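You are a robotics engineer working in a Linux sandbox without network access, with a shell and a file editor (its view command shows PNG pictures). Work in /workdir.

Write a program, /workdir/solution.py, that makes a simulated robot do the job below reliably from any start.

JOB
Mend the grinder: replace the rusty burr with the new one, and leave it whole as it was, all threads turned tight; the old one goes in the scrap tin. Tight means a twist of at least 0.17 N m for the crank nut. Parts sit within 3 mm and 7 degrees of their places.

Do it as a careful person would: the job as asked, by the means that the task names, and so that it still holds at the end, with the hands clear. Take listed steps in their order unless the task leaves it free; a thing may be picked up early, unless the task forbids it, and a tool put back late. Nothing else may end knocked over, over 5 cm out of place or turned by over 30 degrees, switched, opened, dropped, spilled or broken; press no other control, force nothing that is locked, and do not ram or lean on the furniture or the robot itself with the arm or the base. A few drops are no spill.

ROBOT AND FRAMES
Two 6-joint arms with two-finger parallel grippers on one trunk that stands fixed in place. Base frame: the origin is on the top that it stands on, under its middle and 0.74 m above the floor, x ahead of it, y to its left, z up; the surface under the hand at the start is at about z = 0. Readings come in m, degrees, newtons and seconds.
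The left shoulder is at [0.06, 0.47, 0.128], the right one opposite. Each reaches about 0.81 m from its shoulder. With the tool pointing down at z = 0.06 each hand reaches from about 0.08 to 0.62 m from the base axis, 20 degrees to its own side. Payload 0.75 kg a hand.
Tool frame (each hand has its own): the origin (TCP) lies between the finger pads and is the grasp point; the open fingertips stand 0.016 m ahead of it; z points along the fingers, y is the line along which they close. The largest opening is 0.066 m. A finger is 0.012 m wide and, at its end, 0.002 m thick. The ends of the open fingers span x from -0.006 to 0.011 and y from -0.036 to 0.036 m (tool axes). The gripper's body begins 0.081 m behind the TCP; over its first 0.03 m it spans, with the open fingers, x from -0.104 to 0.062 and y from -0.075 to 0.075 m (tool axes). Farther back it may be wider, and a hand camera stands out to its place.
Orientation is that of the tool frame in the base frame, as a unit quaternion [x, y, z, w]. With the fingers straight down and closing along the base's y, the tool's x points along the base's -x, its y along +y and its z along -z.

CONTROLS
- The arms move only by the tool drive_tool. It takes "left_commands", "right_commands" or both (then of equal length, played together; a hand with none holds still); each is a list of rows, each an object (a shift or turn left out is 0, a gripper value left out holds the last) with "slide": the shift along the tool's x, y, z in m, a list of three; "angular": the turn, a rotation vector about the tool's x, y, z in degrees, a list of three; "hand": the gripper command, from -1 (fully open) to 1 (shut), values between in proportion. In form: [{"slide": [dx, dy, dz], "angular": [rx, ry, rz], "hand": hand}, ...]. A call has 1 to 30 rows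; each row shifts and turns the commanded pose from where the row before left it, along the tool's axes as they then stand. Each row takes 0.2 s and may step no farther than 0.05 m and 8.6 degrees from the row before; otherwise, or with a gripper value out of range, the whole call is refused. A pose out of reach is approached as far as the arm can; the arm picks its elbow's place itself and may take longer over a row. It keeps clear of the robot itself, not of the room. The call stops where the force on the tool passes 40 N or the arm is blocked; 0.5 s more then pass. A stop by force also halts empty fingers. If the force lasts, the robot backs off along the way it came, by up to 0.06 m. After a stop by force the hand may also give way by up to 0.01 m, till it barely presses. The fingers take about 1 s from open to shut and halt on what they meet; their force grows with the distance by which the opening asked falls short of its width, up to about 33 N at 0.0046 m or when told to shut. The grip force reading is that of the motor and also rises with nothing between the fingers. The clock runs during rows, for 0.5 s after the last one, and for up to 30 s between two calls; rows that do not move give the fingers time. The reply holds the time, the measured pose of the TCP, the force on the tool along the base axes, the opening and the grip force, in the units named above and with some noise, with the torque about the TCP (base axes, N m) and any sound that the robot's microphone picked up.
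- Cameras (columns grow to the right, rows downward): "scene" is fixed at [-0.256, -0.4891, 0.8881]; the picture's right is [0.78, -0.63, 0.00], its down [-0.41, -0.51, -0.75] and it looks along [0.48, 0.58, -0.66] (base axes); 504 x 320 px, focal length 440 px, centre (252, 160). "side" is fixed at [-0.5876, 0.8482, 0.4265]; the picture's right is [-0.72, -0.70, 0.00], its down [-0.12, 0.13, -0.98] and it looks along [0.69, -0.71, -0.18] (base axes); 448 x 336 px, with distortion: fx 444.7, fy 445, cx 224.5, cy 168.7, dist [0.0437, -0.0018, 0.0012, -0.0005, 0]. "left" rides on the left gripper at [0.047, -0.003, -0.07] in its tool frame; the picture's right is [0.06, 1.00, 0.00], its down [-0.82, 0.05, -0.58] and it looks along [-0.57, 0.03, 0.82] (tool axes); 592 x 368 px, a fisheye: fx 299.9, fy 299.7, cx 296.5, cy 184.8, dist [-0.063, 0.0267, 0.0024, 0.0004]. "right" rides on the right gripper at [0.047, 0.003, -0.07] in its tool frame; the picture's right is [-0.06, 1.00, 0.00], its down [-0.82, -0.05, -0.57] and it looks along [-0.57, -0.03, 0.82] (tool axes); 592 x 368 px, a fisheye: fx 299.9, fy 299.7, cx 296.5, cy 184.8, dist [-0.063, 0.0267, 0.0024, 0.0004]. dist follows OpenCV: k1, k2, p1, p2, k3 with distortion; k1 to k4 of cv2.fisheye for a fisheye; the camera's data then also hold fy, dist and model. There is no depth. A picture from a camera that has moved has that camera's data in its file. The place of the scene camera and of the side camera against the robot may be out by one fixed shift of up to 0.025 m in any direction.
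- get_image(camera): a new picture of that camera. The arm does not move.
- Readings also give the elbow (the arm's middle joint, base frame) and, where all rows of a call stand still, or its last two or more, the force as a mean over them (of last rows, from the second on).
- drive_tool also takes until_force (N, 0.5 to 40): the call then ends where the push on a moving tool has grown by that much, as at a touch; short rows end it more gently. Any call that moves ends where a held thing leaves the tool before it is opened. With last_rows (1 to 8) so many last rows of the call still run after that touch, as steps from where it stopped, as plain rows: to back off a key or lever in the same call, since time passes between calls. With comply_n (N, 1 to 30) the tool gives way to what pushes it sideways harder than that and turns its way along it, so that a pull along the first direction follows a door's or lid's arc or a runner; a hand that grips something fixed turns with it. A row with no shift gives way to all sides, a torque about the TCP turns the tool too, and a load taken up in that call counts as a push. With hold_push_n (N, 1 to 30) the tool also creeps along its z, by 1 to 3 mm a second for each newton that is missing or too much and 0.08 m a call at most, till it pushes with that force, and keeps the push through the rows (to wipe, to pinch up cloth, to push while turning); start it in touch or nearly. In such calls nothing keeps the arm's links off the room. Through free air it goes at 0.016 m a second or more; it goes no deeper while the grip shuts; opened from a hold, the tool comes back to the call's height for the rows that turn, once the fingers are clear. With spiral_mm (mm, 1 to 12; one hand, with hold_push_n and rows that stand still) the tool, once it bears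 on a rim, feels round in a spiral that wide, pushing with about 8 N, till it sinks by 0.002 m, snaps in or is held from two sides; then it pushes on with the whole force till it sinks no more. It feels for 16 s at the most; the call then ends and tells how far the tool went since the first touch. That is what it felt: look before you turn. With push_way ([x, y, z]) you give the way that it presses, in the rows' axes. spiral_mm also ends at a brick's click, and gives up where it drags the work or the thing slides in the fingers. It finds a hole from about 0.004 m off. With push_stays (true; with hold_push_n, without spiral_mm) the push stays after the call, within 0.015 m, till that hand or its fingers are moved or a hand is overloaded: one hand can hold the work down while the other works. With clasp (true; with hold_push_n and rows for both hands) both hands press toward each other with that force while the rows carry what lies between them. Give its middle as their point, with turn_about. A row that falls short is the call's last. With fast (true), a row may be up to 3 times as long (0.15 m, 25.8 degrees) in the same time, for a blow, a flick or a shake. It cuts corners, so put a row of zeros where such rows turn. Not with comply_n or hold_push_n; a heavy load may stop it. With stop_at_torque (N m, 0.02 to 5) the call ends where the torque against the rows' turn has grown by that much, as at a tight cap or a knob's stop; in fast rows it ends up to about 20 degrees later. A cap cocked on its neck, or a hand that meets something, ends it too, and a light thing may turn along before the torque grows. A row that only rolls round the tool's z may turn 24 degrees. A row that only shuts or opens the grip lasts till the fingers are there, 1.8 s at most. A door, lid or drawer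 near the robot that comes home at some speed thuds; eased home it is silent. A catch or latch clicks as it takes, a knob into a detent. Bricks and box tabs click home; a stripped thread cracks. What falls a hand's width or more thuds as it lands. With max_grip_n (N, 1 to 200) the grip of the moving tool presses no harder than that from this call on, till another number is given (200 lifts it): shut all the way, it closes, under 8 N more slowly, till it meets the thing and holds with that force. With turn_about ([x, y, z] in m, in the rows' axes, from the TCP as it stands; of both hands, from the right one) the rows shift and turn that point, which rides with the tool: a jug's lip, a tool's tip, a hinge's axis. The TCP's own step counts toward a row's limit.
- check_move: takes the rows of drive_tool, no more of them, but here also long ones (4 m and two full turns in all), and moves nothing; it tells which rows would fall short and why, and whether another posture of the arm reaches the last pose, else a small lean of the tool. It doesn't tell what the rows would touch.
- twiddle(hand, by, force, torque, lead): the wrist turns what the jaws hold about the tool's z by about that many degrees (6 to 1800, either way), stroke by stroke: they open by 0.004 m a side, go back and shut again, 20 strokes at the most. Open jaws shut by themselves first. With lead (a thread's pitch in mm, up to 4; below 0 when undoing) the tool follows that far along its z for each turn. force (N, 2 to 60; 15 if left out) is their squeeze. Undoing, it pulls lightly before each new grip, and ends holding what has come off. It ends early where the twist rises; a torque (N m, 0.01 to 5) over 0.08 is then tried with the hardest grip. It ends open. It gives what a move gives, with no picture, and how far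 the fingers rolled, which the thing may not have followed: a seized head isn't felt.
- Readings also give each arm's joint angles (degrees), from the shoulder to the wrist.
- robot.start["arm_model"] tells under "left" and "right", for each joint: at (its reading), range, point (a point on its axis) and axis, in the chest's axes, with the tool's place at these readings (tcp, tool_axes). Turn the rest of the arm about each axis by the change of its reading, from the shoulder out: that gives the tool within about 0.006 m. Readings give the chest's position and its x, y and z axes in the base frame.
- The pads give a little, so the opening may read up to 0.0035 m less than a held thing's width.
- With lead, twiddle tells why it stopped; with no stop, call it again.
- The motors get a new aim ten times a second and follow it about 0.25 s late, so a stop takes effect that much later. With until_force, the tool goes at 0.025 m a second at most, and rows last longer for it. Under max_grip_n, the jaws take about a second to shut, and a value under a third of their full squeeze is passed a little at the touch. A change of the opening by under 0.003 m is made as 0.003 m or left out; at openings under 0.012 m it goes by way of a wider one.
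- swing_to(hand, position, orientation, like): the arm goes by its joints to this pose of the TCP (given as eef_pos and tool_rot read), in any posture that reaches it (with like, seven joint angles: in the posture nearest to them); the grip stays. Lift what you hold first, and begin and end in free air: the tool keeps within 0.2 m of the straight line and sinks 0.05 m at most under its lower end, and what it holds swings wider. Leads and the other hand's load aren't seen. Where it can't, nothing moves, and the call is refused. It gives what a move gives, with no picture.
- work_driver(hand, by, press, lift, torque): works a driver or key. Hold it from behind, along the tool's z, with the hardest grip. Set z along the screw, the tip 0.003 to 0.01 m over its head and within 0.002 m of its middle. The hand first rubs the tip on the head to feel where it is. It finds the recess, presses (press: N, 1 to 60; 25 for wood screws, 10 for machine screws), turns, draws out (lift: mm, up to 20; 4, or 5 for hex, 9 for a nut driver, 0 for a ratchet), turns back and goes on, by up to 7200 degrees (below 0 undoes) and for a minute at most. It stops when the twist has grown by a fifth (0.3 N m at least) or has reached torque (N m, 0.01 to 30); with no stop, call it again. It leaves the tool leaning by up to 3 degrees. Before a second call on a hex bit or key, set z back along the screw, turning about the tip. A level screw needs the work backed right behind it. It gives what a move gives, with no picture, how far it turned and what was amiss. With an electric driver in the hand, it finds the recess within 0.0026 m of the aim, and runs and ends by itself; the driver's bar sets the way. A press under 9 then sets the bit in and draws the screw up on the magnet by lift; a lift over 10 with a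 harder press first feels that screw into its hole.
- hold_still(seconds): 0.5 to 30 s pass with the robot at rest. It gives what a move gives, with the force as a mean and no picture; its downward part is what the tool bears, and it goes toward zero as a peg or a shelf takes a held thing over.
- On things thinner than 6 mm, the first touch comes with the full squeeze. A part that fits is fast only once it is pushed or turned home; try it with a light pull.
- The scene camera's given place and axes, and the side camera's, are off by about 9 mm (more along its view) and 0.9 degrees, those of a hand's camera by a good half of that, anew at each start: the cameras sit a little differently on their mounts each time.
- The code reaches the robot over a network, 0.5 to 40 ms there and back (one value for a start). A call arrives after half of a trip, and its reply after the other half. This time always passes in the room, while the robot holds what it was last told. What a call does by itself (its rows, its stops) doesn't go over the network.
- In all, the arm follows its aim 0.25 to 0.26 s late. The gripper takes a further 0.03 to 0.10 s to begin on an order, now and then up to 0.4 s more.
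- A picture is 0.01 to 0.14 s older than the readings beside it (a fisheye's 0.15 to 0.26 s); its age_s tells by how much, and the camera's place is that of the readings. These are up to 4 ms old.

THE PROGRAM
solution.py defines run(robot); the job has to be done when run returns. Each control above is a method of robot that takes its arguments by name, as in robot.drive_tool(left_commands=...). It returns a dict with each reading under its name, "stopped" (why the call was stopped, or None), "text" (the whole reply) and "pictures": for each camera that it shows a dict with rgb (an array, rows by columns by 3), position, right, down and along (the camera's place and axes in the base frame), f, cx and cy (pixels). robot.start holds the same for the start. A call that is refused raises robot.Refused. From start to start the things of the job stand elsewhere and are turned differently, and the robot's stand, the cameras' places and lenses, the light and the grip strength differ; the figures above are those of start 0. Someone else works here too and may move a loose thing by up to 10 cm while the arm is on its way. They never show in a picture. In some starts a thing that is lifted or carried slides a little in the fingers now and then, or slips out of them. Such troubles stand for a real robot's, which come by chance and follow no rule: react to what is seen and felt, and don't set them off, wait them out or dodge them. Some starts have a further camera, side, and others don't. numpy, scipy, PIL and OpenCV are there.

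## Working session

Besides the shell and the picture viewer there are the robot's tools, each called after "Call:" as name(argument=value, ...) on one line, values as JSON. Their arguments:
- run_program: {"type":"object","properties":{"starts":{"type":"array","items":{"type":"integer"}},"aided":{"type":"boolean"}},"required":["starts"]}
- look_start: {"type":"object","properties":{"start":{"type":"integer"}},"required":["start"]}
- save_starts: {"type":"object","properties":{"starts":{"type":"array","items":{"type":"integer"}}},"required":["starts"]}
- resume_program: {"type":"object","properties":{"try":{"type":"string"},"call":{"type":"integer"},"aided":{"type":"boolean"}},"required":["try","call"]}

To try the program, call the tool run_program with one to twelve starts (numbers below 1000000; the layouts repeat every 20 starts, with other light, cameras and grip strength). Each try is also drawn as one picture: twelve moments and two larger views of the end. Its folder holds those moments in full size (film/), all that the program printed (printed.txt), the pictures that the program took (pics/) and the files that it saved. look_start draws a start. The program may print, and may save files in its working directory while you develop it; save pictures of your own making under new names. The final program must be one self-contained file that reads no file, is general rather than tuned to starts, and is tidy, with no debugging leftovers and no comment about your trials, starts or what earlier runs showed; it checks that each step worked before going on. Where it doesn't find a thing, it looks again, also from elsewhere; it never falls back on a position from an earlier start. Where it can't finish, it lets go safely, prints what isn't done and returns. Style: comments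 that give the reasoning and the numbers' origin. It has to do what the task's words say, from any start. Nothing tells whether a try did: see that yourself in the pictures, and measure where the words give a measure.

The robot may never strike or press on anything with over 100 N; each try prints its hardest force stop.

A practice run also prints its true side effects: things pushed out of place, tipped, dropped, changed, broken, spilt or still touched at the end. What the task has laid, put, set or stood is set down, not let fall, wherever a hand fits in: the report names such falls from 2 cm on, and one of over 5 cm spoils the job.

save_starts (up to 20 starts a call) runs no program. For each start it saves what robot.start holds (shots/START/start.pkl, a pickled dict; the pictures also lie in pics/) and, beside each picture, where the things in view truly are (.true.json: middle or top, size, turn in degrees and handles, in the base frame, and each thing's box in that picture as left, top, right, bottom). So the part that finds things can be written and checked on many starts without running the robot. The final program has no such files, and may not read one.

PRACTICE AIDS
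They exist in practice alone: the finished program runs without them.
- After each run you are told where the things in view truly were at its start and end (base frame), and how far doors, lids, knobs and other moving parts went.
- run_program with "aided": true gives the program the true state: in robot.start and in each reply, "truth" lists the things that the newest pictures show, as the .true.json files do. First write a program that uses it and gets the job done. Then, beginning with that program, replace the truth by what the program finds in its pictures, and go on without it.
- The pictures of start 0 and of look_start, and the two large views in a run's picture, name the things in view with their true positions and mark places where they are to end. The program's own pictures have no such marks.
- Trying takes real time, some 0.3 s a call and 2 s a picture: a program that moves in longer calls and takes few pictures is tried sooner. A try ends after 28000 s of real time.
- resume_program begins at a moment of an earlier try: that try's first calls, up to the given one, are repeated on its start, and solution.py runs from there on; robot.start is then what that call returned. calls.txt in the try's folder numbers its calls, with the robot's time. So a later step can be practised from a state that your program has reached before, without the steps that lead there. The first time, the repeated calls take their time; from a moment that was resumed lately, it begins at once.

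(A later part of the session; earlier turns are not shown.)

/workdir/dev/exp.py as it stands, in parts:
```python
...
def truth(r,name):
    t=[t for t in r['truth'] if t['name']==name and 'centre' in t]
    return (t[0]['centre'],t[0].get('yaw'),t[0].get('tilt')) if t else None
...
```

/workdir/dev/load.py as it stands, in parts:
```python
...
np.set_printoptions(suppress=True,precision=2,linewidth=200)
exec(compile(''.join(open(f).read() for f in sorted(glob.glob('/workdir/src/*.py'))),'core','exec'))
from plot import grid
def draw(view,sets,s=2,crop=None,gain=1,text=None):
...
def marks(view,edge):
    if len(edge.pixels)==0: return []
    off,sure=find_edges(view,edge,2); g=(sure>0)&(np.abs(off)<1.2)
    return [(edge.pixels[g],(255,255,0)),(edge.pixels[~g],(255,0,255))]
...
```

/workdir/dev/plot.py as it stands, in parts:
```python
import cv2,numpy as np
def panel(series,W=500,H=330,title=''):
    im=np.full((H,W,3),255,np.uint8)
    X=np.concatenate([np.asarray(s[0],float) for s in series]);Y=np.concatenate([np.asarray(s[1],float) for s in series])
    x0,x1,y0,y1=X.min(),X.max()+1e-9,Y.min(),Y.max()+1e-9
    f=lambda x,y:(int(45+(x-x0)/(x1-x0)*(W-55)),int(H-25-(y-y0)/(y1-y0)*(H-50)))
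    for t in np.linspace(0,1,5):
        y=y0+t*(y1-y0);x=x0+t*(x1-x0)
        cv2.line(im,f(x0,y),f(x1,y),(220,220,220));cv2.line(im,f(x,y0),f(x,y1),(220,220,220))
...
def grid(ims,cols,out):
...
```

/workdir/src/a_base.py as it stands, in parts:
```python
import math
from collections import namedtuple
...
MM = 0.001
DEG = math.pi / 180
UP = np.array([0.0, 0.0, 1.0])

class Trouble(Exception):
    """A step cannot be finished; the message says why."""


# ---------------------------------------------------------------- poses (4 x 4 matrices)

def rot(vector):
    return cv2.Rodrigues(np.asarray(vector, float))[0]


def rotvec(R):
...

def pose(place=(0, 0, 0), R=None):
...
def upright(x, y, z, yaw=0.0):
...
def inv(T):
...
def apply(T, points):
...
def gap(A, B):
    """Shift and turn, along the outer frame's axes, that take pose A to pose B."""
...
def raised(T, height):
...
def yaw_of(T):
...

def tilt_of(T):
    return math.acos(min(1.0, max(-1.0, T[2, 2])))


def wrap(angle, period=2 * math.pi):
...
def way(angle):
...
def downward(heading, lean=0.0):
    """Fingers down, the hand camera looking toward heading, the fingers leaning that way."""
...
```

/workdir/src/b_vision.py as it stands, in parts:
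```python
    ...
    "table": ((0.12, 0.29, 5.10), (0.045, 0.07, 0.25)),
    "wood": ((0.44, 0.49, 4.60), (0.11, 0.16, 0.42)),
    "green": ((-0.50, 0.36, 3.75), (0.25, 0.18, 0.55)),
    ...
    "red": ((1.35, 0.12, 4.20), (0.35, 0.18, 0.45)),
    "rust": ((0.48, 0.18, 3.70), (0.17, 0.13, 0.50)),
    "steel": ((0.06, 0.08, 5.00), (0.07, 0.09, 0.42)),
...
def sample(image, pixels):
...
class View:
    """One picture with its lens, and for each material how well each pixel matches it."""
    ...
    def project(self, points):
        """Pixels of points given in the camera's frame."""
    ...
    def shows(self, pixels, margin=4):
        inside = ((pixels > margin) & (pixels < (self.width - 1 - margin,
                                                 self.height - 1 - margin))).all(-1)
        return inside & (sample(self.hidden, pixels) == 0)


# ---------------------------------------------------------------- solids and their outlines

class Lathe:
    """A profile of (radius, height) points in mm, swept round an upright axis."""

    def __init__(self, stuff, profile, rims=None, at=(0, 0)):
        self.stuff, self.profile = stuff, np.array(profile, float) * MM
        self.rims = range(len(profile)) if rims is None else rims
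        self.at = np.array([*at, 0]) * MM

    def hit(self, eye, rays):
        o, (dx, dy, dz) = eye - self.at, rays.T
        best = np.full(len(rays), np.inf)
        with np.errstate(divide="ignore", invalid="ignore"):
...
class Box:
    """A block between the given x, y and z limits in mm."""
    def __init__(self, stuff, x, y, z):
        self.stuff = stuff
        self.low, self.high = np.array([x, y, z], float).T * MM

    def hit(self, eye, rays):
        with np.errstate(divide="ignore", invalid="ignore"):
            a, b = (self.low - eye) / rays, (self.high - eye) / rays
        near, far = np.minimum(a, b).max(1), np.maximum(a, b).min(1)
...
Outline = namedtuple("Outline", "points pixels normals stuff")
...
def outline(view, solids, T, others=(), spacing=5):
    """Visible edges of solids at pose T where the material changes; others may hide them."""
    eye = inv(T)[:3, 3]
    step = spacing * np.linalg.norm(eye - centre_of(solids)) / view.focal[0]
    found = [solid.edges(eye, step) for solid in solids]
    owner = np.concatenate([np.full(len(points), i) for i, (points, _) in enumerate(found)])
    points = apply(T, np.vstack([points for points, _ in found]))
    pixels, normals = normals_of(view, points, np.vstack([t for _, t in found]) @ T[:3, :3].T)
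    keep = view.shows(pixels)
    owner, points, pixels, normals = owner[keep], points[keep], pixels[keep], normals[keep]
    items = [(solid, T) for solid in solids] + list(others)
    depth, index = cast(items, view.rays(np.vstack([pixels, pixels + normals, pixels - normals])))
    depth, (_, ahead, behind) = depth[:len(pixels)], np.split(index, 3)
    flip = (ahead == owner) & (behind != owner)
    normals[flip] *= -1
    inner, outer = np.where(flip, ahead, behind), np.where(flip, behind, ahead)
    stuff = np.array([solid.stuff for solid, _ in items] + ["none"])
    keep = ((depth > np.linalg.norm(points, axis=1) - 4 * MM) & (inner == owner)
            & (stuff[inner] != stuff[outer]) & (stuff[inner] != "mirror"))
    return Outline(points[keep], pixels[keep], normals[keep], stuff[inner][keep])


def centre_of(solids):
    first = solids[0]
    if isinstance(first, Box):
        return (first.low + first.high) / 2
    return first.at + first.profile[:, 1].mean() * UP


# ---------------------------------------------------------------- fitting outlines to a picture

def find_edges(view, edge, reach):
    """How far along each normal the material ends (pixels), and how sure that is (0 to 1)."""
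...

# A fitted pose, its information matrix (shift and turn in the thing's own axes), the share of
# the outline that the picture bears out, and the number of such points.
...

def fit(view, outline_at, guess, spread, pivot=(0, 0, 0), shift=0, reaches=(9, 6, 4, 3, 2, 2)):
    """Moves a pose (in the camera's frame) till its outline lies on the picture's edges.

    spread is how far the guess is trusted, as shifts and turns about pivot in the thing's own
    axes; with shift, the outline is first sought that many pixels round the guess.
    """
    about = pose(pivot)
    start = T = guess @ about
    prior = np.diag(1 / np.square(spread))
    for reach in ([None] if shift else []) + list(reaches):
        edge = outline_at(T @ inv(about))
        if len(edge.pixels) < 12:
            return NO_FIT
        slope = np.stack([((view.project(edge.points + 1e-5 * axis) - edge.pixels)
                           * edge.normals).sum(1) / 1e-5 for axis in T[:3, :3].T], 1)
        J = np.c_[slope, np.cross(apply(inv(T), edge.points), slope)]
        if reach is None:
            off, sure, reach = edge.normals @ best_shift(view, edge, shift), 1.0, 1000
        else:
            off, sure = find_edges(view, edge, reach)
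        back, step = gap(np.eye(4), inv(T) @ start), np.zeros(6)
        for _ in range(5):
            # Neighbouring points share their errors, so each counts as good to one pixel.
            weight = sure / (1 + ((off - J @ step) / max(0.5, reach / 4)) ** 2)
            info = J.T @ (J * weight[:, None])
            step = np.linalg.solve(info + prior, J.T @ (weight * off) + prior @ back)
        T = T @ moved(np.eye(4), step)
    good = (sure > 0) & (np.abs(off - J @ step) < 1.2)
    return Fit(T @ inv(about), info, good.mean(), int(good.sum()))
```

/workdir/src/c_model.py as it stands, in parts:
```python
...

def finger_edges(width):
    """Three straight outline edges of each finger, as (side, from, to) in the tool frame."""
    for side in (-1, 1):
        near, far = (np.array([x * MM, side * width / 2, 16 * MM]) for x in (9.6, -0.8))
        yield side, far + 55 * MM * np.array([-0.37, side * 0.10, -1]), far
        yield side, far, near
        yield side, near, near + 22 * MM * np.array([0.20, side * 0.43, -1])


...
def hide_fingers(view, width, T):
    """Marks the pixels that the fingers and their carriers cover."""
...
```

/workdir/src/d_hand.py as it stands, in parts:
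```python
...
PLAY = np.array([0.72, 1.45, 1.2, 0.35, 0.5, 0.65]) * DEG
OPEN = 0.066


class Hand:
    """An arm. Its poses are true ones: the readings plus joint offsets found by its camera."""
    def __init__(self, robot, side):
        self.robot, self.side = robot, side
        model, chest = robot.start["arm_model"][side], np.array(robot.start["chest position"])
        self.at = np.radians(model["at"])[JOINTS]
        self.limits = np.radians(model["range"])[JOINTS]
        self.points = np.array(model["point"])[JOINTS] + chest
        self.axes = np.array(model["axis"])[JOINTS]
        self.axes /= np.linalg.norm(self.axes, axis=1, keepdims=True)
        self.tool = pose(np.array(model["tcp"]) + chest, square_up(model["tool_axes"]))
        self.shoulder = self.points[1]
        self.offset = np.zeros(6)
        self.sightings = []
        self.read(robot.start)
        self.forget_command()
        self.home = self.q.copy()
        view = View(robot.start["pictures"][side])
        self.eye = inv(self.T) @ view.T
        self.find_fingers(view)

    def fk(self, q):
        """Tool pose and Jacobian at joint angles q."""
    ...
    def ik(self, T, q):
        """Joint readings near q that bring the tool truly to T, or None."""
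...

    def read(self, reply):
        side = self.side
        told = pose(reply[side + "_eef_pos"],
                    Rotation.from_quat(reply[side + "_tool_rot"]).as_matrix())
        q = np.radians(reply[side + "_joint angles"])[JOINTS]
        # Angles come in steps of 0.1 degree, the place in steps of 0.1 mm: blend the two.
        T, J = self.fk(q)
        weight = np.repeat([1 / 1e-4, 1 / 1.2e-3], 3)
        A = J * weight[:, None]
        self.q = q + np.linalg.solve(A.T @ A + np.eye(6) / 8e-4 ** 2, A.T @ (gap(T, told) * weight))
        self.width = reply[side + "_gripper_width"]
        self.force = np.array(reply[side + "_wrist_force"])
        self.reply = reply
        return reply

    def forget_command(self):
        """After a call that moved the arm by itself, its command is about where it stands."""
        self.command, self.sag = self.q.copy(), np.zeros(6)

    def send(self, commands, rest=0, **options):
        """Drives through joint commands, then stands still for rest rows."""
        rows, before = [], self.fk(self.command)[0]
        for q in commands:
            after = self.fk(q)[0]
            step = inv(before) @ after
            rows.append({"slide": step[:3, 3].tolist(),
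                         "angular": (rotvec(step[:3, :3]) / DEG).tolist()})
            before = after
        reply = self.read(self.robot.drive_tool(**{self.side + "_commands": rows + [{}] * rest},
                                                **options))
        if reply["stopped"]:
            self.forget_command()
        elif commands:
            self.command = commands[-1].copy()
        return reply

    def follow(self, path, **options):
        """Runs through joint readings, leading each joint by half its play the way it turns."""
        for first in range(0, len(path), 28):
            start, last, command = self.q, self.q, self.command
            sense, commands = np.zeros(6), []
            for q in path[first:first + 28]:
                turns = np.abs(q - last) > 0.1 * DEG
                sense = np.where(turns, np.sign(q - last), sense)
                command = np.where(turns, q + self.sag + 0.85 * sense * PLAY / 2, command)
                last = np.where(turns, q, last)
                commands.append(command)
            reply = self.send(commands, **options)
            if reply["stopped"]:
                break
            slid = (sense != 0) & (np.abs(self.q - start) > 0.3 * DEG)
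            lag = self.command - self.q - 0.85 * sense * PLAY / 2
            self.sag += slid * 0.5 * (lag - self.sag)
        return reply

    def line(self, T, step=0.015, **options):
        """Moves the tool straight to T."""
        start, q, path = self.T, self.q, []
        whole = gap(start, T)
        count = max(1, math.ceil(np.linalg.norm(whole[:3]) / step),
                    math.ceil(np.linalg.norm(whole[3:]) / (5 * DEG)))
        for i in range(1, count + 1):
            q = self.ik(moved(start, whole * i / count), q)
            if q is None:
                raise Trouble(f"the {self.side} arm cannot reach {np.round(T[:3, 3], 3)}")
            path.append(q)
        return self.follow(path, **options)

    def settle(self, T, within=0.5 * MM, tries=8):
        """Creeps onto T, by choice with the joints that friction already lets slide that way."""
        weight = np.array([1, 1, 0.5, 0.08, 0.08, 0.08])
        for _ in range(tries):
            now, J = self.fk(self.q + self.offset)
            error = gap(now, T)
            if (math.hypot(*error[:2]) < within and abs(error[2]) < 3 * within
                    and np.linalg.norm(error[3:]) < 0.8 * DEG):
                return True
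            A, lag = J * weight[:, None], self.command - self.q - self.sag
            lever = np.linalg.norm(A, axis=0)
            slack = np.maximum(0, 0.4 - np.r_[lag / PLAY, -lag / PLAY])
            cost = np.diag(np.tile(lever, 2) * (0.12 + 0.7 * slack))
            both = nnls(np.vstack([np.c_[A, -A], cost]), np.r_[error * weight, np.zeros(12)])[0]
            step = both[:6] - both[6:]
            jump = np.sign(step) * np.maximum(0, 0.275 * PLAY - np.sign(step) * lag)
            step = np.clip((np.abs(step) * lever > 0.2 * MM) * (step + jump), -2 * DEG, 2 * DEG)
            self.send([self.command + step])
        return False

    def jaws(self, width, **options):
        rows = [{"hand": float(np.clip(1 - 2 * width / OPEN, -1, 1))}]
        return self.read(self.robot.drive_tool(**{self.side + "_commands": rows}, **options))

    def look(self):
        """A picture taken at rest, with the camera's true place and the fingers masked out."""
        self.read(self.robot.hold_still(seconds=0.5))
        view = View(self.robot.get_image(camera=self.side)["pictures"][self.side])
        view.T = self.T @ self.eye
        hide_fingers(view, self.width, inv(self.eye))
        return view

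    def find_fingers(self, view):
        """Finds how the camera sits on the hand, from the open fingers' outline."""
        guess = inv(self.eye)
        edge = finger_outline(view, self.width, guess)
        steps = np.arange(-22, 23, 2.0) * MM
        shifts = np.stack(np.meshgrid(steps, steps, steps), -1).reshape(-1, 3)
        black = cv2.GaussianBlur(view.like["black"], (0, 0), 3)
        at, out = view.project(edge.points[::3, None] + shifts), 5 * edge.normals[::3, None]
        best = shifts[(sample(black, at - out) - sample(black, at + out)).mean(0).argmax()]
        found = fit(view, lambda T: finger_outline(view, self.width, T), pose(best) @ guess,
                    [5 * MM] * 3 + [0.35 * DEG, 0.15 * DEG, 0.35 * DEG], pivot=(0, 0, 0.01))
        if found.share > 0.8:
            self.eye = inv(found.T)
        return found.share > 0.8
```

View /workdir/v/a.png

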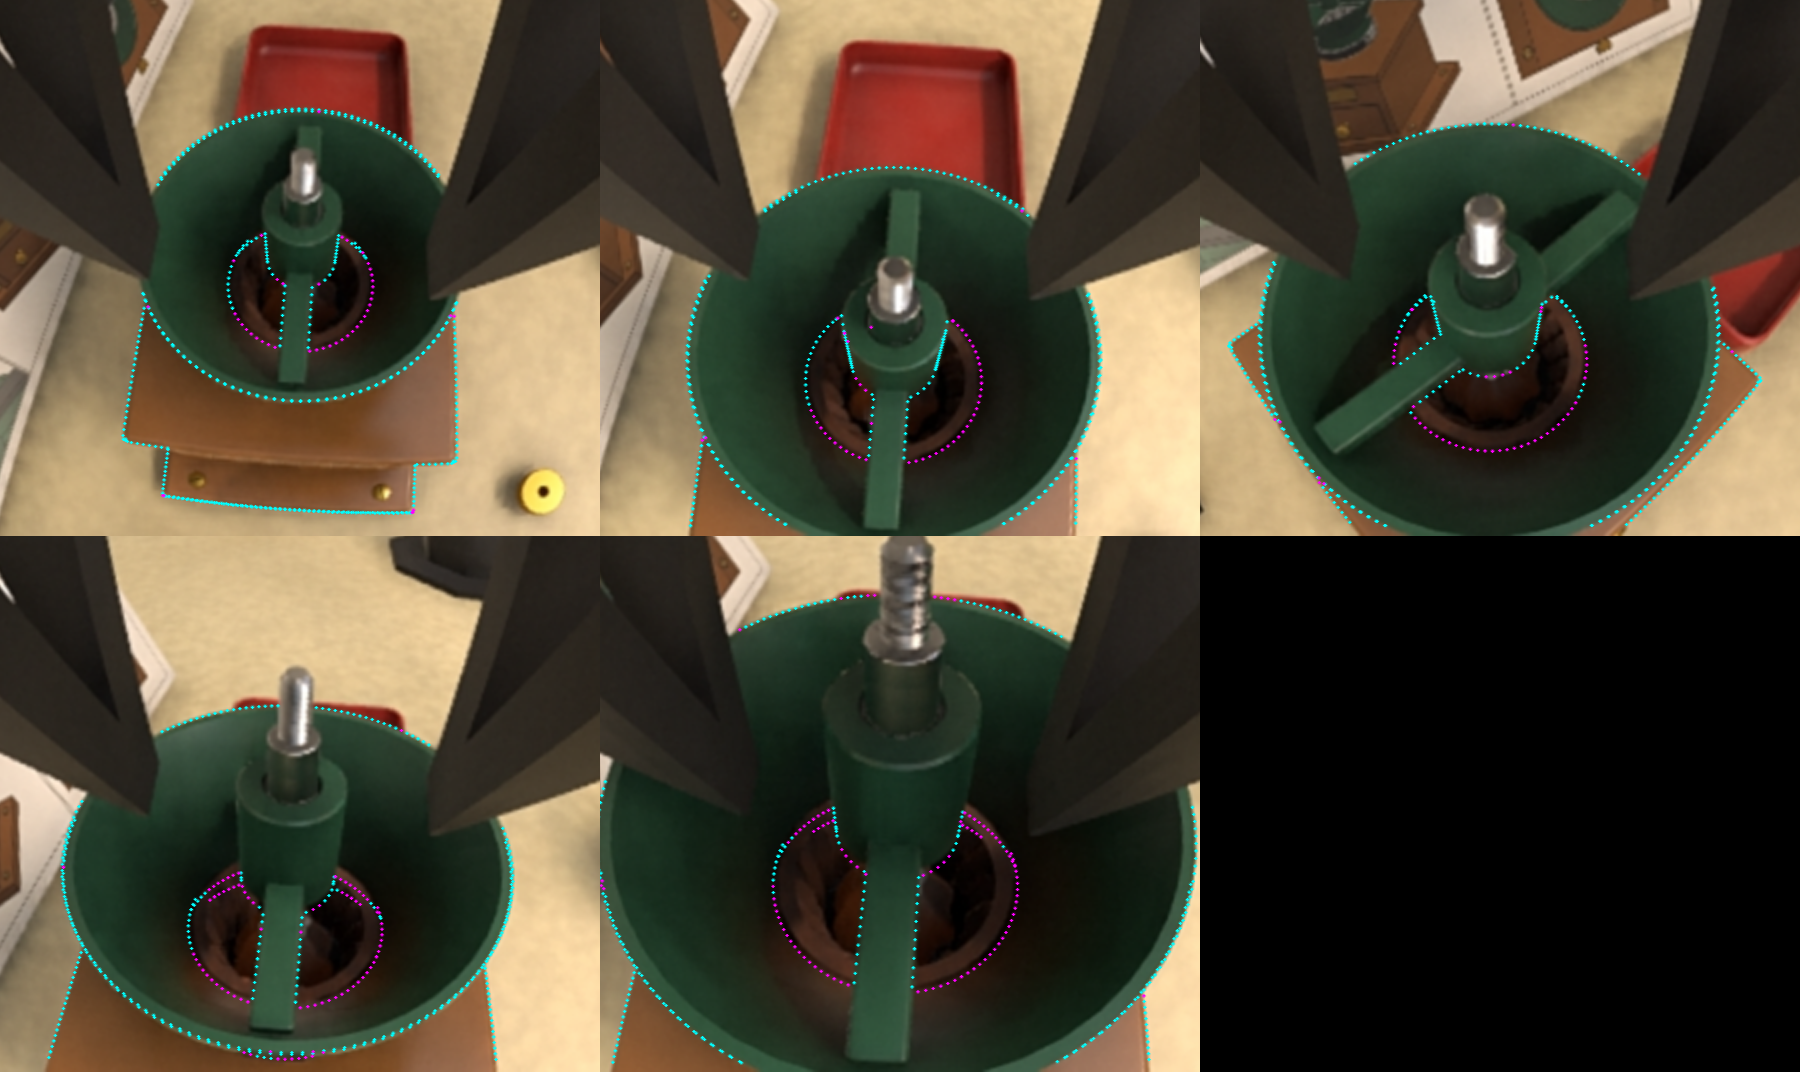

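```bash
cd /workdir; mkdir -p old; cp -r src old/src_v0; python3 - <<'E'
s=open('src/a_base.py').read()
s=s.replace('''class Trouble(Exception):
    """A step cannot be finished; the message says why."""
''','''class Trouble(Exception):
    """The job cannot be finished; the message says why."""


class Setback(Trouble):
    """A step went wrong in a way that a fresh look and another try may mend."""
''')
s=s.replace('''def tilt_of(T):''','''def heading_of(tool):
    return math.atan2(-tool[0, 1], tool[1, 1])


def tilt_of(T):''')
open('src/a_base.py','w').write(s)

s=open('src/b_vision.py').read()
s=s.replace('"wood": ((0.44, 0.49, 4.60), (0.11, 0.16, 0.42))','"wood": ((0.41, 0.50, 4.60), (0.09, 0.13, 0.42))')
s=s.replace('"rust": ((0.48, 0.18, 3.70), (0.17, 0.13, 0.50))','"rust": ((0.49, 0.28, 3.95), (0.09, 0.09, 0.45))')
s=s.replace('''        return inside & (sample(self.hidden, pixels) == 0)
''','''        return inside & (sample(self.hidden, pixels) == 0)

    def match(self, stuff, points):
        """How much the picture looks like a material at points of the room, and which it shows."""
        pixels = self.project(apply(inv(self.T), points))
        shown = self.shows(pixels)
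        return sample(self.like[stuff], pixels) * shown, shown
''')
s=s.replace('''        self.at = np.array([*at, 0]) * MM
''','''        self.at = np.array([*at, 0]) * MM
        self.centre = self.at + self.profile[:, 1].mean() * UP
        self.hull = self.at + np.array([r * way(a) + z * UP for r, z in self.profile
                                        for a in np.arange(0, 6.2, 0.4 if r > 0.015 else 1)])
''')
s=s.replace('''        self.low, self.high = np.array([x, y, z], float).T * MM
''','''        self.low, self.high = np.array([x, y, z], float).T * MM
        self.centre = (self.low + self.high) / 2
        self.hull = np.stack(np.meshgrid(*[np.linspace(a, b, 2 + int((b - a) / 0.02)) for a, b
                                           in zip(self.low, self.high)]), -1).reshape(-1, 3)
''')
s=s.replace('centre_of(solids)) / view','solids[0].centre) / view')
a=s.index('def centre_of'); b=s.index('# ---------------------------------------------------------------- fitting')
s=s[:a]+s[b:]
s=s.replace('def fit(view, outline_at, guess, spread, pivot=(0, 0, 0), shift=0, reaches=(9, 6, 4, 3, 2, 2)):','def fit(view, outline_at, guess, spread, about, shift=0, reaches=(9, 6, 4, 3, 2, 2)):')
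s=s.replace('''    spread is how far the guess is trusted, as shifts and turns about pivot in the thing's own
    axes; with shift, the outline is first sought that many pixels round the guess.
    """
    about = pose(pivot)
''','''    spread is how far the guess is trusted, as shifts and turns of the frame "about" that rides
    on the thing; with shift, the outline is first sought that many pixels round the guess.
    """
''')
s=s.replace("(shift and turn in the thing's own axes)","(shift and turn of the frame that was fitted)")
s=s.replace('''    keep = view.shows(pixels)
    owner, points''','''    keep = view.shows(pixels)
    if not keep.any():
        return Outline(*[np.zeros((0, n)) for n in (3, 2, 2)], np.zeros(0, str))
    owner, points''')
open('src/b_vision.py','w').write(s)

s=open('src/c_model.py').read()
fing=s[s.index('def finger_edges'):]
model='''

# ---------------------------------------------------------------- the things of the job

class Thing:
    """Something to be found in pictures. Its solids are in mm, measured in close pictures; those
    of the grinder's parts are given as they sit in the whole grinder, crank toward -y.

    blob is a disc or ring that it shows from above: material, centre, inner and outer radius.
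    marks tell its turn: a material and points that show it. It looks the same after period.
    """

    def __init__(self, name, solids, blob, marks=None, period=2 * math.pi):
        self.name, self.solids, self.period = name, solids, period
        self.stuff, self.anchor, self.radii = blob[0], np.array(blob[1]) * MM, np.array(blob[2:]) * MM
        self.marks = marks and (marks[0], np.array(marks[1]) * MM)
        self.hull = np.vstack([solid.hull for solid in solids])
        self.foot = self.hull[:, 2].min()
        self.middle = pose((self.hull.min(0) + self.hull.max(0)) / 2)
        self.T = None

    def points(self, T=None):
        return apply(self.T if T is None else T, self.hull)

    def standing(self, x, y, yaw, on=0.0):
        return upright(x, y, on - self.foot, yaw)


class Part(Thing):
    """A thing that is carried: the pads take it at the height pad on its axis, where it is width
    wide. On the way to its seat it has to enter something at each of the heights in gates."""

    def __init__(self, name, solids, blob, marks, period, pad, width, gates, grips):
        super().__init__(name, solids, blob, marks, period)
        self.pad, self.width = pad * MM, width * MM
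        self.gates = [gate * MM for gate in gates]
        self.grips = [(turn * DEG, lean * DEG) for turn, lean in grips]
        self.clear = SHAFT_TIP - self.foot if self.width > 0.03 else self.gates[0]
        self.opening = min(OPEN, self.width + 0.024)

    def grip(self, turn, lean):
        """The tool's pose in the part's frame. A leaning hand has the part mid-pad; an upright
        one has it on the wrist's axis, so that it can be turned."""
        R = downward(turn, lean)
        return pose(self.pad * UP - R @ (PAD if lean else PAD * UP), R)


OPEN = 0.066
PAD = np.array([4, 0, 14]) * MM
SHAFT_TIP = 194 * MM
TIN_FLOOR = 4 * MM


def body():
    """Bare steel only mirrors what is round it, so it hides things but gives no outline."""
    return Thing("grinder", [
        Box("wood", (-60.2, 60.2), (-60.2, 60.2), (88.8, 97)),
        Box("wood", (-54.5, 54.5), (-54.5, 54.5), (10, 88.8)),
        Box("wood", (-61.2, 61.2), (-77, 77), (0, 10)),
        Box("mirror", (-72, -54), (-7, 7), (27, 41)),
        Lathe("black", [(31.9, 97), (31.9, 107.5), (26, 107.5)], rims=[0, 1]),
        Lathe("mirror", [(5, 97), (5, 180), (3, 180), (3, 194), (0, 194)], rims=[]),
    ], ("green", (0, 0, 150), 24, 48), ("wood", [(0, -82, z) for z in (192, 200, 208)]))


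def tin():
    return Thing("scrap tin", [Box("red", (-63, 63), (-53, 53), (0, 25))],
                 ("red", (0, 0, 15), 0, 58),
                 ("red", [(x, y, 22) for x in (-60, 60) for y in (-46, -20, 20, 46)]), math.pi)


def nut():
    return Part("crank nut", [
        Lathe("brass", [(7.1, 181), (7.1, 186.7), (12.5, 186.7), (12.5, 195), (0, 195)],
              rims=[0, 2, 3]),
    ], ("brass", (0, 0, 192), 4, 12), None, None, pad=185.5, width=24, gates=[13],
        grips=[(turn, 0) for turn in range(0, 360, 15)])


def crank():
    return Part("crank", [
        Lathe("black", [(10.9, 169), (10.9, 181), (4, 181)], rims=[0, 1]),
        Box("black", (-6.9, 6.9), (-89, 0), (169.5, 174)),
        Lathe("wood", [(7, 174), (7, 181.1), (12.9, 189), (12.9, 203.9), (10.6, 207.5), (7, 209),
                       (0, 209)], rims=range(6), at=(0, -82.2)),
    ], ("wood", (0, -82.2, 200), 0, 12), ("black", [(0, y, 174) for y in range(-50, 1, 7)]),
        2 * math.pi, pad=175, width=21.5, gates=[25, 11], grips=[(-90, 12), (90, 12)])


def hopper():
    return Part("hopper", [
        Lathe("green", [(29.1, 107), (29.1, 119.5), (50.3, 151), (50.3, 152), (47.7, 152),
                        (25.5, 118)], rims=[0, 2, 3]),
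        Lathe("green", [(10.9, 138), (10.9, 169), (5, 169)], rims=[0, 1]),
        Box("green", (-4, 4), (-44, 44), (142, 147)),
    ], ("green", (0, 0, 150), 24, 48),
        ("green", [(0, y, 147) for y in range(-42, 43, 3) if abs(y) > 12]), math.pi,
        pad=153, width=21.5, gates=[56, 42, 12], grips=[(-90, 12), (90, 12)])


def burr(name, top, wall):
    """A ring with two ears. The new one's top is matt, while its walls mirror the table."""
    ears = [Box(stuff, (-8.4, 8.4), y, z) for y in ((24, 32.1), (-32.1, -24))
            for stuff, z in ((top, (105, 106)), (wall, (97, 105)))]
    return Part(name, [
        Lathe(top, [(24.9, 118.3), (24.9, 119), (20.6, 119)]),
        Lathe(wall, [(24.9, 97), (24.9, 118.3)], rims=[0]),
        Lathe(wall, [(20.6, 119), (16, 97)], rims=[1]),
    ] + ears, (top, (0, 0, 119), 20, 25),
        (top, [(x, y, 106) for x in (-5, 0, 5) for y in (-30, -28, 28, 30)]), math.pi,
        pad=113.5, width=49.5, gates=[11],
        grips=[(turn, lean) for turn in range(0, 360, 15) for lean in (12, 24)])


def hand_points(width):
    """Points on the underside of the fingers, their rail, the camera and the motor's box."""
    half = width / MM / 2
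    blocks = [((0, 10), (half, half + 3), 16), ((-8, 14), (half, half + 10), -6),
              ((-18, 18), (half, half + 20), -28), ((-27, 20), (half, half + 32), -52),
              ((-28, 28), (0, 80), -72), ((40, 66), (0, 22), -58), ((-104, -50), (0, 45), -94),
              ((-50, 62), (0, 45), -100)]
    points = np.vstack([Box("black", x, y, (z, z)).hull for x, y, z in blocks])
    return np.unique(np.vstack([points, points * (1, -1, 1)]), axis=0)


'''
open('src/c_model.py','w').write(model+fing)

s=open('src/d_hand.py').read()
s=s.replace('OPEN = 0.066\n','''# From arm_model: the wrist lies this far behind the TCP, and two links of about equal length
# join it to the shoulder. At REACH the elbow is still bent by 15 degrees.
WRIST, LINK, REACH = 0.2, 0.303, 0.601
''')
s=s.replace('''        self.sightings = []
''','''        self.load = self.held = self.squeezed = None
''')
s=s.replace('''        self.home = self.q.copy()
''','')
s=s.replace('''        self.find_fingers(view)

''','''        self.eye_known = self.find_fingers(view)

''',1)
s=s.replace('''    def read(self, reply):''','''    def bearing(self, place):
        return math.atan2(place[1] - self.shoulder[1], place[0] - self.shoulder[0])

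    def roll_at(self, T):
        """The last joint's angle with the tool at T."""
        return wrap(heading_of(T) - self.bearing(T[:3, 3]))

    def links(self, T):
        """Wrist and elbow with the tool at T."""
        wrist = T[:3, 3] - WRIST * T[:3, 2]
        out = wrist - self.shoulder
        over = UP - out * out[2] / (out @ out)
        rise = math.sqrt(max(0.0, LINK ** 2 - out @ out / 4))
        return wrist, self.shoulder + out / 2 + rise * over / np.linalg.norm(over)

    def strain(self, T):
        """0 for an easy posture, rising to about 1 at a joint's limit, and infinite beyond."""
        wrist, elbow = self.links(T)
        span, roll = np.linalg.norm(wrist - self.shoulder), abs(self.roll_at(T))
        bend = math.acos(np.clip((wrist - elbow) @ T[:3, 2] / LINK, -1, 1))
        if (span > REACH or math.hypot(*(wrist - self.shoulder)[:2]) < 0.16 or roll > 160 * DEG
                or bend > 123 * DEG):
            return math.inf
        return (max(0.0, span - 0.54) / (REACH - 0.54)) ** 2 + 0.5 * (roll / math.pi) ** 2

    def headroom(self, T):
        """How far the tool can rise from T."""
        out = self.links(T)[0] - self.shoulder
        return min(math.sqrt(max(0.0, REACH ** 2 - out[:2] @ out[:2])) - out[2], 0.38 - T[2, 3])

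    def between(self, A, B, share):
        """A pose on the way from A to B that turns the way the last joint's range allows."""
        turn = (self.bearing(B[:3, 3]) + self.roll_at(B)) - (self.bearing(A[:3, 3]) + self.roll_at(A))
        tilt = rotvec(rot(-turn * UP) @ B[:3, :3] @ A[:3, :3].T)
        return pose(A[:3, 3] + share * (B[:3, 3] - A[:3, 3]),
                    rot(share * turn * UP) @ rot(share * tilt) @ A[:3, :3])

    def read(self, reply):''')
s=s.replace('''        self.reply = reply
''','''        self.twist = np.array(reply[side + "_ft_torque"]) @ T[:3, 2]
''')
s=s.replace('''            self.command = commands[-1].copy()
        return reply
''','''            self.command = commands[-1].copy()
        if self.load and abs(self.width - self.squeezed) > 5 * MM:
            raise Setback(f"the {self.load.name} slipped out of the fingers")
        if reply["stopped"] and not options:
            raise Setback(f"the {self.side} arm {reply['stopped']}")
        return reply
''')
a=s.index('    def line('); b=s.index('    def settle(')
s=s[:a]+'''    def line(self, *poses, step=0.015, **options):
        """Moves the tool in straight lines through poses, by step or 6 degrees a row at most."""
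        start, q, path = self.T, self.q, []
        for T in poses:
            turn = np.linalg.norm(gap(start, self.between(start, T, 0.25))[3:]) * 4
            count = max(1, math.ceil(np.linalg.norm(T[:3, 3] - start[:3, 3]) / step),
                        math.ceil(turn / (6 * DEG)))
            for i in range(1, count + 1):
                q = self.ik(self.between(start, T, i / count), q)
                if q is None:
                    raise Setback(f"the {self.side} arm cannot reach {np.round(T[:3, 3], 3)}")
                path.append(q)
            start = T
        return self.follow(path, **options)

'''+s[b:]
s=s.replace('''    def jaws(self, width, **options):
        rows = [{"hand": float(np.clip(1 - 2 * width / OPEN, -1, 1))}]
        return self.read(self.robot.drive_tool(**{self.side + "_commands": rows}, **options))
''','''    def roll(self, to, step=20 * DEG, **options):
        """Turns the last joint alone; tells whether a stop ended that early."""
        count = max(1, math.ceil(abs(to - self.command[5]) / step))
        commands = list(np.linspace(self.command, np.r_[self.command[:5], to], count + 1)[1:])
        while commands:
            now, commands = commands[:28], commands[28:]
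            if self.send(now, rest=0 if commands else 2, **options)["stopped"]:
                return True
        return False

    def nudge(self, rise):
        """Shifts the command up or down, whether the tool can follow or not."""
        step = np.linalg.solve(self.fk(self.command)[1], [0, 0, rise, 0, 0, 0])
        self.send([self.command + step / 2, self.command + step], rest=1)

    def relax(self):
        """Takes the push off, so that nothing springs when the fingers open."""
        lag = self.command - self.q - self.sag
        self.send([self.q + self.sag + np.clip(lag, -PLAY / 4, PLAY / 4)])

    def jaws(self, width):
        rows = [{"hand": float(np.clip(1 - 2 * width / OPEN, -1, 1))}]
        self.read(self.robot.drive_tool(**{self.side + "_commands": rows}))

    def take(self, part):
        self.jaws(0)
        if abs(self.width - part.width) > 3 * MM:
            raise Setback(f"the fingers did not close on the {part.name}")
        self.load, self.held, self.squeezed = part, inv(self.T) @ part.T, self.width

    def let_go(self, width):
        if self.load:
            self.load.T, self.load = self.T @ self.held, None
        self.jaws(width)
''')
s=s.replace("pivot=(0, 0, 0.01))","pose(PAD))")
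open('src/d_hand.py','w').write(s)
E
cat > src/e_room.py <<'E'


# ---------------------------------------------------------------- finding things

def table_grid(cell):
    x, y = np.meshgrid(np.arange(-0.15, 0.75, cell), np.arange(-0.7, 0.7, cell), indexing="ij")
    return np.dstack([x, y, 0 * x])


def disc(radius, cell):
    n = math.ceil(radius / cell)
    return np.hypot(*np.mgrid[-n:n + 1, -n:n + 1]) * cell


def candidates(view, thing, on=0.0, count=4):
    """Upright poses at which the picture, seen as a map from above, shows the thing's blob."""
    inner, outer = thing.radii
    cell = max(2 * MM, outer / 12)
    grid = table_grid(cell) + (thing.anchor[2] - thing.foot + on) * UP
    like, shown = (np.float32(a) for a in view.match(thing.stuff, grid))
    r = disc(1.9 * outer, cell)

    def mean(mask):
        mask = np.float32(mask / mask.sum())
        return cv2.filter2D(like, -1, mask) / np.maximum(cv2.filter2D(shown, -1, mask), 0.7)

    score = mean((r >= inner) & (r <= outer)) - mean((r > 1.4 * outer) & (r < 1.9 * outer))
    for _ in range(count):
        i, j = np.unravel_index(score.argmax(), score.shape)
        if score[i, j] < 0.2:
            return
        score[np.linalg.norm(grid - grid[i, j], axis=2) < 1.5 * outer] = 0
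        poses = [pose(grid[i, j], rot(yaw * UP)) @ pose(-thing.anchor)
                 for yaw in (np.arange(0, thing.period, 3 * DEG) if thing.marks else [0.0])]
        if thing.marks:
            stuff, points = thing.marks
            marked = view.match(stuff, np.array([apply(T, points) for T in poses]))[0].mean(1)
            poses = [poses[(marked + np.roll(marked, 1) + np.roll(marked, -1)).argmax()]]
        yield poses[0]


def measure(view, thing, guess, spread, others=(), solids=None, about=None, **options):
    """Fits a thing near the pose guess; others are (thing, pose) pairs that may hide it."""
    eye = inv(view.T)
    hiding = [(solid, eye @ T) for other, T in others for solid in other.solids]
    spread = np.array(spread) * np.repeat([MM, DEG], 3)
    if thing.period is None and about is None:
        spread[5] = 1e-4
    found = fit(view, lambda T: outline(view, solids or thing.solids, T, hiding, spacing=4),
                eye @ guess, spread, thing.middle if about is None else about, **options)
    trace(view, thing, solids or thing.solids, hiding, guess, found)  #D
    return found._replace(T=view.T @ found.T)


def convincing(found):
    return found.share > 0.55 and found.count >= 16


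# ---------------------------------------------------------------- where there is room

class Room:
    """Maps of the table: the heights of what stands on it, and where it was seen to be bare."""

    CELL = 5 * MM
    # Room kept round obstacles, sideways and above: at the least, and by choice.
    MARGINS = ((7 * MM, 3 * MM), (25 * MM, 18 * MM))

    def __init__(self, shoulders):
        self.grid = table_grid(self.CELL)
        self.robot = np.float32(self.within((0, 0), 0.06))
        for shoulder in shoulders:
            self.robot += 0.03 * self.within(shoulder, 0.14) + 0.12 * self.within(shoulder, 0.07)
        # Till the leaflet is found, its height may be met anywhere.
        self.leaflet = np.full_like(self.robot, 0.265)

    def within(self, place, radius):
        return np.linalg.norm(self.grid[..., :2] - place[:2], axis=2) < radius

    def cells(self, points):
        cells = np.round((points[..., :2] - self.grid[0, 0, :2]) / self.CELL).astype(int)
        return np.clip(cells, 0, np.array(self.robot.shape) - 1)

    def at(self, chart, points):
        cells = self.cells(points)
        return chart[cells[..., 0], cells[..., 1]]

    def heights(self, things):
        heights = np.maximum(self.robot, self.leaflet)
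        for thing in things:
            for solid in thing.solids:
                points, layer = apply(thing.T, solid.hull), np.zeros_like(heights)
                cv2.fillConvexPoly(layer, cv2.convexHull(np.int32(self.cells(points)[:, ::-1])),
                                   float(points[:, 2].max()))
                heights = np.maximum(heights, layer)
        return heights

    def floors(self, things):
        """For each of the margins, the height that any point of the hand has to stay above."""
        heights = self.heights(things)
        return [cv2.dilate(np.where(heights > 0, heights + above, -1).astype(np.float32),
                           np.uint8(disc(beside, self.CELL) <= beside + MM))
                for beside, above in self.MARGINS]

    def depths(self, floors, hand, T, points):
        """How far the tool at T has to rise to clear each floor; the forearm counts too."""
        wrist, elbow = hand.links(T)
        side = 0.03 * way(hand.bearing(wrist) + math.pi / 2)
        arm = np.linspace(wrist, elbow, 16) - 0.035 * UP
        points = np.vstack([apply(T, points), arm, arm + side, arm - side])
        return np.array([(self.at(floor, points) - points[:, 2]).max() for floor in floors])

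    def bare(self, view):
        """Where a picture shows the table top, and which cells it shows at all."""
        like, shown = view.match("table", self.grid)
        return cv2.medianBlur(np.float32(like), 3) > 0.5, shown

    def find_leaflet(self, views):
        """The leaflet is an easel 0.42 m wide: find its foot line, with table before it and
        paper behind it. From there it rises to 0.265 m within 0.09 m and is 0.195 m deep."""
        table = np.any([self.bare(view)[0] for view in views], 0)
        paper = np.any([view.match("steel", self.grid)[0] > 0.5 for view in views], 0) & ~table
        chart = np.float32(paper) - table
        x, y = np.mgrid[-45:46, -45:46] * self.CELL
        best = (0.3, None, None)
        for yaw in np.arange(-60, 61, 2) * DEG:
            depth, along = x * math.cos(yaw) + y * math.sin(yaw), y * math.cos(yaw) - x * math.sin(yaw)
            mask = np.sign(depth) * (np.abs(depth) < 0.03) * (np.abs(along) < 0.21)
            score = cv2.filter2D(chart, -1, np.float32(mask / np.abs(mask).sum()))
            if score.max() > best[0]:
                best = (score.max(), self.grid.reshape(-1, 3)[score.argmax()], yaw)
        _, foot, yaw = best
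        say("leaflet", best[0], foot, yaw and yaw / DEG)  #D
        if foot is None:
            return False
        depth, along = (self.grid - foot) @ way(yaw), (self.grid - foot) @ way(yaw + math.pi / 2)
        self.leaflet = np.float32(np.clip(depth * 0.265 / 0.09, 0.01, 0.265)
                                  * ((depth > -5 * MM) & (depth < 0.2) & (np.abs(along) < 0.22)))
        return True

    def route(self, floors, hand, goal, points):
        """The shortest way to goal: straight or bowed to a side, and lifted over what is below."""
        start, best = hand.T, (math.inf, None)
        line = goal[:3, 3] - start[:3, 3]
        turn = abs(hand.roll_at(goal) - hand.roll_at(start))
        shares = np.linspace(0, 1, 3 + int(max(np.linalg.norm(line) / 0.012, turn / (5 * DEG))))
        straight = [hand.between(start, goal, share) for share in shares]
        aside = way(math.atan2(line[1], line[0]) + math.pi / 2)
        for bow in (0, 0.06, -0.06, 0.12, -0.12, 0.2, -0.2):
            poses = [pose(bow * math.sin(math.pi * s) * aside) @ T for s, T in zip(shares, straight)]
            least, wanted = np.array([self.depths(floors, hand, T, points) for T in poses]).T
            most = np.array([hand.headroom(T) for T in poses])
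            lifts = np.minimum(taut(shares, np.clip(wanted, 0, 0.3)), most)
            poses = [raised(T, lift) for T, lift in zip(poses, lifts)]
            if (least > lifts).any() or min(apply(T, points)[:, 2].min() for T in poses) < 0:
                continue
            poses.append(goal)
            places = np.array([T[:3, 3] for T in [start] + poses])
            cost = (np.linalg.norm(np.diff(places, axis=0), axis=1).sum() + abs(bow)
                    + 10 * np.clip(wanted - lifts, 0, 0.03).max())
            best = min(best, (cost, poses), key=lambda option: option[0])
        return best[1]


def taut(x, y):
    """The heights of a string pulled tight over the points (x, y)."""
    corners = []
    for point in zip(x, y):
        while len(corners) > 1:
            (x0, y0), (x1, y1) = corners[-2:]
            if (y1 - y0) * (point[0] - x0) > (point[1] - y0) * (x1 - x0):
                break
            corners.pop()
        corners.append(point)
    return np.interp(x, *zip(*corners))
E
```

```text
(no output)
```

```bash
cd /workdir; python3 - <<'E'
s=open('src/c_model.py').read()
s=s.replace('''        self.T = None

    def points''','''        self.T, self.seen = None, False

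    def points''')
s=s.replace('''wide. On the way to its seat it has to enter something at each of the heights in gates."""''','''wide. On the way to its seat it has to enter something at each of the heights in gates.
    grips lists the hand's turn and lean against it, each with a measure of how awkward it is."""''')
s=s.replace('''        self.grips = [(turn * DEG, lean * DEG) for turn, lean in grips]
        self.clear = SHAFT_TIP - self.foot if self.width > 0.03 else self.gates[0]
''','''        self.grips = [(self.grip(turn * DEG, lean * DEG), cost) for turn, lean, cost in grips]
        self.clear = max(self.gates[0], SHAFT_TIP - self.foot if width > 30 else 0)
''')
s=s.replace("grips=[(turn, 0) for turn in range(0, 360, 15)])","grips=[(turn, 0, 0) for turn in range(0, 360, 15)])")
s=s.replace("grips=[(-90, 12), (90, 12)])","grips=[(-90, 12, 0), (90, 12, 0)])")
s=s.replace("grips=[(turn, lean) for turn in range(0, 360, 15) for lean in (12, 24)])","grips=[(ear + turn, lean, (turn / 60) ** 2 + (lean > 12) / 2) for ear in (-90, 90)\n               for turn in range(-60, 61, 15) for lean in (12, 24)])")
open('src/c_model.py','w').write(s)
s=open('src/d_hand.py').read()
s=s.replace('''        self.twist = np.array(reply[side + "_ft_torque"]) @ T[:3, 2]
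''','''        self.twist = reply[side + "_ft_torque"][2]
''')
s=s.replace('''        if self.load and abs(self.width - self.squeezed) > 5 * MM:
            raise Setback(f"the {self.load.name} slipped out of the fingers")
''','''        if self.load and (abs(self.width - self.squeezed) > 5 * MM
                          or "left the tool" in (reply["stopped"] or "")):
            part = self.load
            self.let_go(part.opening)
            raise Setback(f"the {part.name} slipped out of the fingers")
''')
s=s.replace('''            self.load.T, self.load = self.T @ self.held, None
''','''            self.load.T, self.load.seen, self.load = self.T @ self.held, False, None
''')
s=s.replace('''    def follow(self, path, **options):
        """Runs through joint readings, leading each joint by half its play the way it turns."""''','''    def follow(self, path, touching=False):
        """Runs through joint readings, leading each joint by half its play the way it turns.
        What a joint still trails by in free air is its sag under the load."""''')
s=s.replace('''            reply = self.send(commands, **options)
            if reply["stopped"]:
                break
            slid = (sense != 0) & (np.abs(self.q - start) > 0.3 * DEG)
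''','''            self.send(commands)
            slid = (sense != 0) & (np.abs(self.q - start) > 0.3 * DEG) & (not touching)
''')
s=s.replace('''            self.sag += slid * 0.5 * (lag - self.sag)
        return reply
''','''            self.sag += slid * 0.5 * (lag - self.sag)
''')
s=s.replace("def line(self, *poses, step=0.015, **options):","def line(self, *poses, step=0.015, touching=False):")
s=s.replace("        return self.follow(path, **options)\n","        self.follow(path, touching)\n")
s=s.replace('''        hide_fingers(view, self.width, inv(self.eye))
        return view''','''        if not self.eye_known and self.width > OPEN - MM:
            self.eye_known = self.find_fingers(view)
            view.T = self.T @ self.eye
        hide_fingers(view, self.width, inv(self.eye))
        return view''')
s=s.replace('''        if found.share > 0.8:
            self.eye''','''        say("fingers", self.side, found.share, mmdeg(gap(self.eye, inv(found.T))))  #D
        if found.share > 0.8:
            self.eye''')
s=s.replace('''        self.command, self.sag = self.q.copy(), np.zeros(6)''','''        self.command = self.q.copy()''')
s=s.replace('''        self.offset = np.zeros(6)
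''','''        self.offset, self.sag = np.zeros(6), np.zeros(6)
''')
open('src/d_hand.py','w').write(s)
E
cat > src/f_scene.py <<'E'


# ---------------------------------------------------------------- what is where

class Scene:
    """Knows where the things are, moves the hands among them and looks at them."""

    def __init__(self, robot):
        self.hands = [Hand(robot, "left"), Hand(robot, "right")]
        self.room = Room([hand.shoulder for hand in self.hands])
        self.body, self.tin = body(), tin()
        self.nut, self.crank, self.hopper = nut(), crank(), hopper()
        self.old, self.new = burr("rusty burr", "rust", "rust"), burr("new burr", "steel", "mirror")
        self.everything = [self.body, self.tin, self.nut, self.crank, self.hopper, self.old, self.new]
        # How unsure the joint offsets of both arms are, and the grinder's x, y and turn.
        self.doubt = np.diag(np.r_[np.tile([0.6, 0.7, 0.9, 2.5, 2.5, 2.5], 2) * DEG,
                                   0.05, 0.05, 10 * DEG] ** 2)

    def things(self, *but):
        held = [hand.load for hand in self.hands]
        return [thing for thing in self.everything
                if thing.T is not None and thing not in held and thing not in but]

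    def over(self, below, place, reach):
        return below.T is not None and (np.abs(apply(inv(below.T), place)[:2]) < reach).all()

    def mounted(self, thing):
        return thing.T is not None and self.over(self.body, thing.T[:3, 3], 0.06)

    def grinder(self):
        return [thing for thing in self.things() if self.mounted(thing)]

    def misfit(self, part):
        """Shift and turn of a part against its place in the grinder."""
        about = pose(part.foot * UP)
        error = gap(about, inv(self.body.T) @ part.T @ about)
        error[5] = wrap(error[5], part.period) if part.period else 0
        return error

    def lies(self, part):
        """Seated means well within the task's 3 mm and 7 degrees."""
        if self.mounted(part):
            error = self.misfit(part)
            near = np.linalg.norm(error[:3]) < 2.5 * MM and np.linalg.norm(error[3:]) < 6.5 * DEG
            return "seat" if near else "grinder"
        return "tin" if self.over(self.tin, part.T[:3, 3], (0.05, 0.04)) else "table"

    # ------------------------------------------------------------ moving about

    def shape(self, hand):
        points = hand_points(hand.width)
        return np.vstack([points, hand.load.points(hand.held)]) if hand.load else points

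    def travel(self, hand, goal):
        """One arm moves at a time, while the other waits over its own side of the table."""
        for other in self.hands:
            if other is not hand:
                self.rest(other)
        self.go(hand, goal)

    def go(self, hand, goal):
        route = self.room.route(self.room.floors(self.things()), hand, goal, self.shape(hand))
        if route is None:
            raise Setback(f"the {hand.side} hand has no clear way to {np.round(goal[:3, 3], 2)}")
        if not hand.load:
            route = route[:-2:2] + route[-2:]
        hand.line(*route, step=0.015 if hand.load else 0.027)

    def rest(self, hand):
        place = (0.28, hand.shoulder[1], 0.32)
        if np.linalg.norm(hand.T[:3, 3] - place) > 0.05:
            self.go(hand, pose(place, downward(0)))

    def viewpoint(self, hand, target, distance, heading=None):
        """A pose that shows target just under the fingertips, 22 degrees from the tool's z."""
        heading = hand.bearing(target) if heading is None else heading
        floors, shape = self.room.floors(self.things()), self.shape(hand)
        heights = self.room.heights([thing for thing in self.things()
                                     if not self.over(thing, target, 0.03)])
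        options = []
        for turn, lean, further in itertools.product((0, 25, -25, 50, -50, 90, -90),
                                                     (0, 10, 20, 30), (1, 1.25, 1.6)):
            R = downward(heading + turn * DEG, lean * DEG)
            eye = target - distance * further * R @ (-math.sin(22 * DEG), 0, math.cos(22 * DEG))
            T, sight = pose(eye - R @ hand.eye[:3, 3], R), np.linspace(eye, target, 30)[:-3]
            cost = abs(turn) / 60 + lean / 30 + 2 * (further - 1) + hand.strain(T)
            if (cost < math.inf and hand.headroom(T) > 0
                    and self.room.depths(floors, hand, T, shape)[1] < 0):
                hidden = self.leaflet_found and (self.room.at(heights, sight) > sight[:, 2]).any()
                options.append((cost + 3 * hidden, T))
        return min(options, key=lambda option: option[0])[1] if options else None

    def look_at(self, hand, target, distance, heading=None):
        T = self.viewpoint(hand, target, distance, heading)
        if T is None:
            return None
        if np.linalg.norm(gap(hand.T, T) * (1, 1, 1, 0.1, 0.1, 0.1)) > 0.015:
            self.travel(hand, T)
        return hand.look()

    def nearest(self, place):
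        busy = [hand for hand in self.hands if hand.load]
        return busy[0] if busy else min(
            self.hands, key=lambda hand: np.linalg.norm(hand.shoulder[:2] - place[:2]))

    # ------------------------------------------------------------ measuring

    def around(self, place, *but):
        """What may hide a thing at place."""
        return ([(thing, thing.T) for thing in self.things(*but) if thing.seen
                 and np.linalg.norm(thing.T[:2, 3] - place[:2]) < 0.2]
                + [(hand.load, hand.T @ hand.held) for hand in self.hands
                   if hand.load and hand.load not in but])

    def calibrate(self, hand, view, found):
        """The grinder stands upright and fast, so its picture tells how far the joints' readings
        are off. A Kalman step; the offsets drift a little with posture and load."""
        mine = slice(0, 6) if hand is self.hands[0] else slice(6, 12)
        in_camera, about = inv(view.T) @ found.T @ self.body.middle, self.body.middle

        def error(x):
            camera = hand.fk(hand.q + x[mine])[0] @ hand.eye
            return gap(about, inv(upright(x[12], x[13], 0, x[14])) @ camera @ in_camera)

        P = self.doubt
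        P[mine, mine] += np.eye(6) * (0.1 * DEG) ** 2
        noise = (np.linalg.inv(found.info + np.eye(6))
                 + np.diag(np.repeat([0.1 * MM, 0.1 * DEG], 3) ** 2))
        x = before = np.r_[self.hands[0].offset, self.hands[1].offset, self.body.T[:2, 3],
                           yaw_of(self.body.T)]
        say("  calibrate", hand.side, mmdeg(error(x)), round(found.share, 2), found.count)  #D
        for _ in range(3):
            J = np.array([error(x + 1e-6 * unit) - error(x) for unit in np.eye(15)]).T / 1e-6
            gain = P @ J.T @ np.linalg.inv(J @ P @ J.T + noise)
            x = before - gain @ (error(x) + J @ (before - x))
        self.doubt = P - gain @ J @ P
        hand.offset = x[mine]
        self.hands[0].offset, self.hands[1].offset = x[:6], x[6:12]
        shift = upright(x[12], x[13], 0, x[14]) @ inv(self.body.T)
        for thing in self.grinder():
            thing.T = shift @ thing.T
        view.T = hand.T @ hand.eye

    def sight(self, hand, view):
        """Corrects a hand by the grinder, if the picture shows enough of it."""
        whole = [self.body] + [self.hopper] * (self.hopper in self.things() and self.hopper.seen
                                               and self.lies(self.hopper) == "seat")
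        solids = [solid for thing in whole for solid in thing.solids]
        others = self.around(self.body.T[:3, 3], *whole)
        for options in ({"reaches": (6, 4, 3, 2, 2)}, {"shift": 24}):
            found = measure(view, self.body, self.body.T, (4, 4, 4, 1.5, 1.5, 1.5), others, solids,
                            **options)
            if convincing(found) and found.count > 60:
                self.calibrate(hand, view, found)
                return True
        return False

    def face_grinder(self, hand, heading=None):
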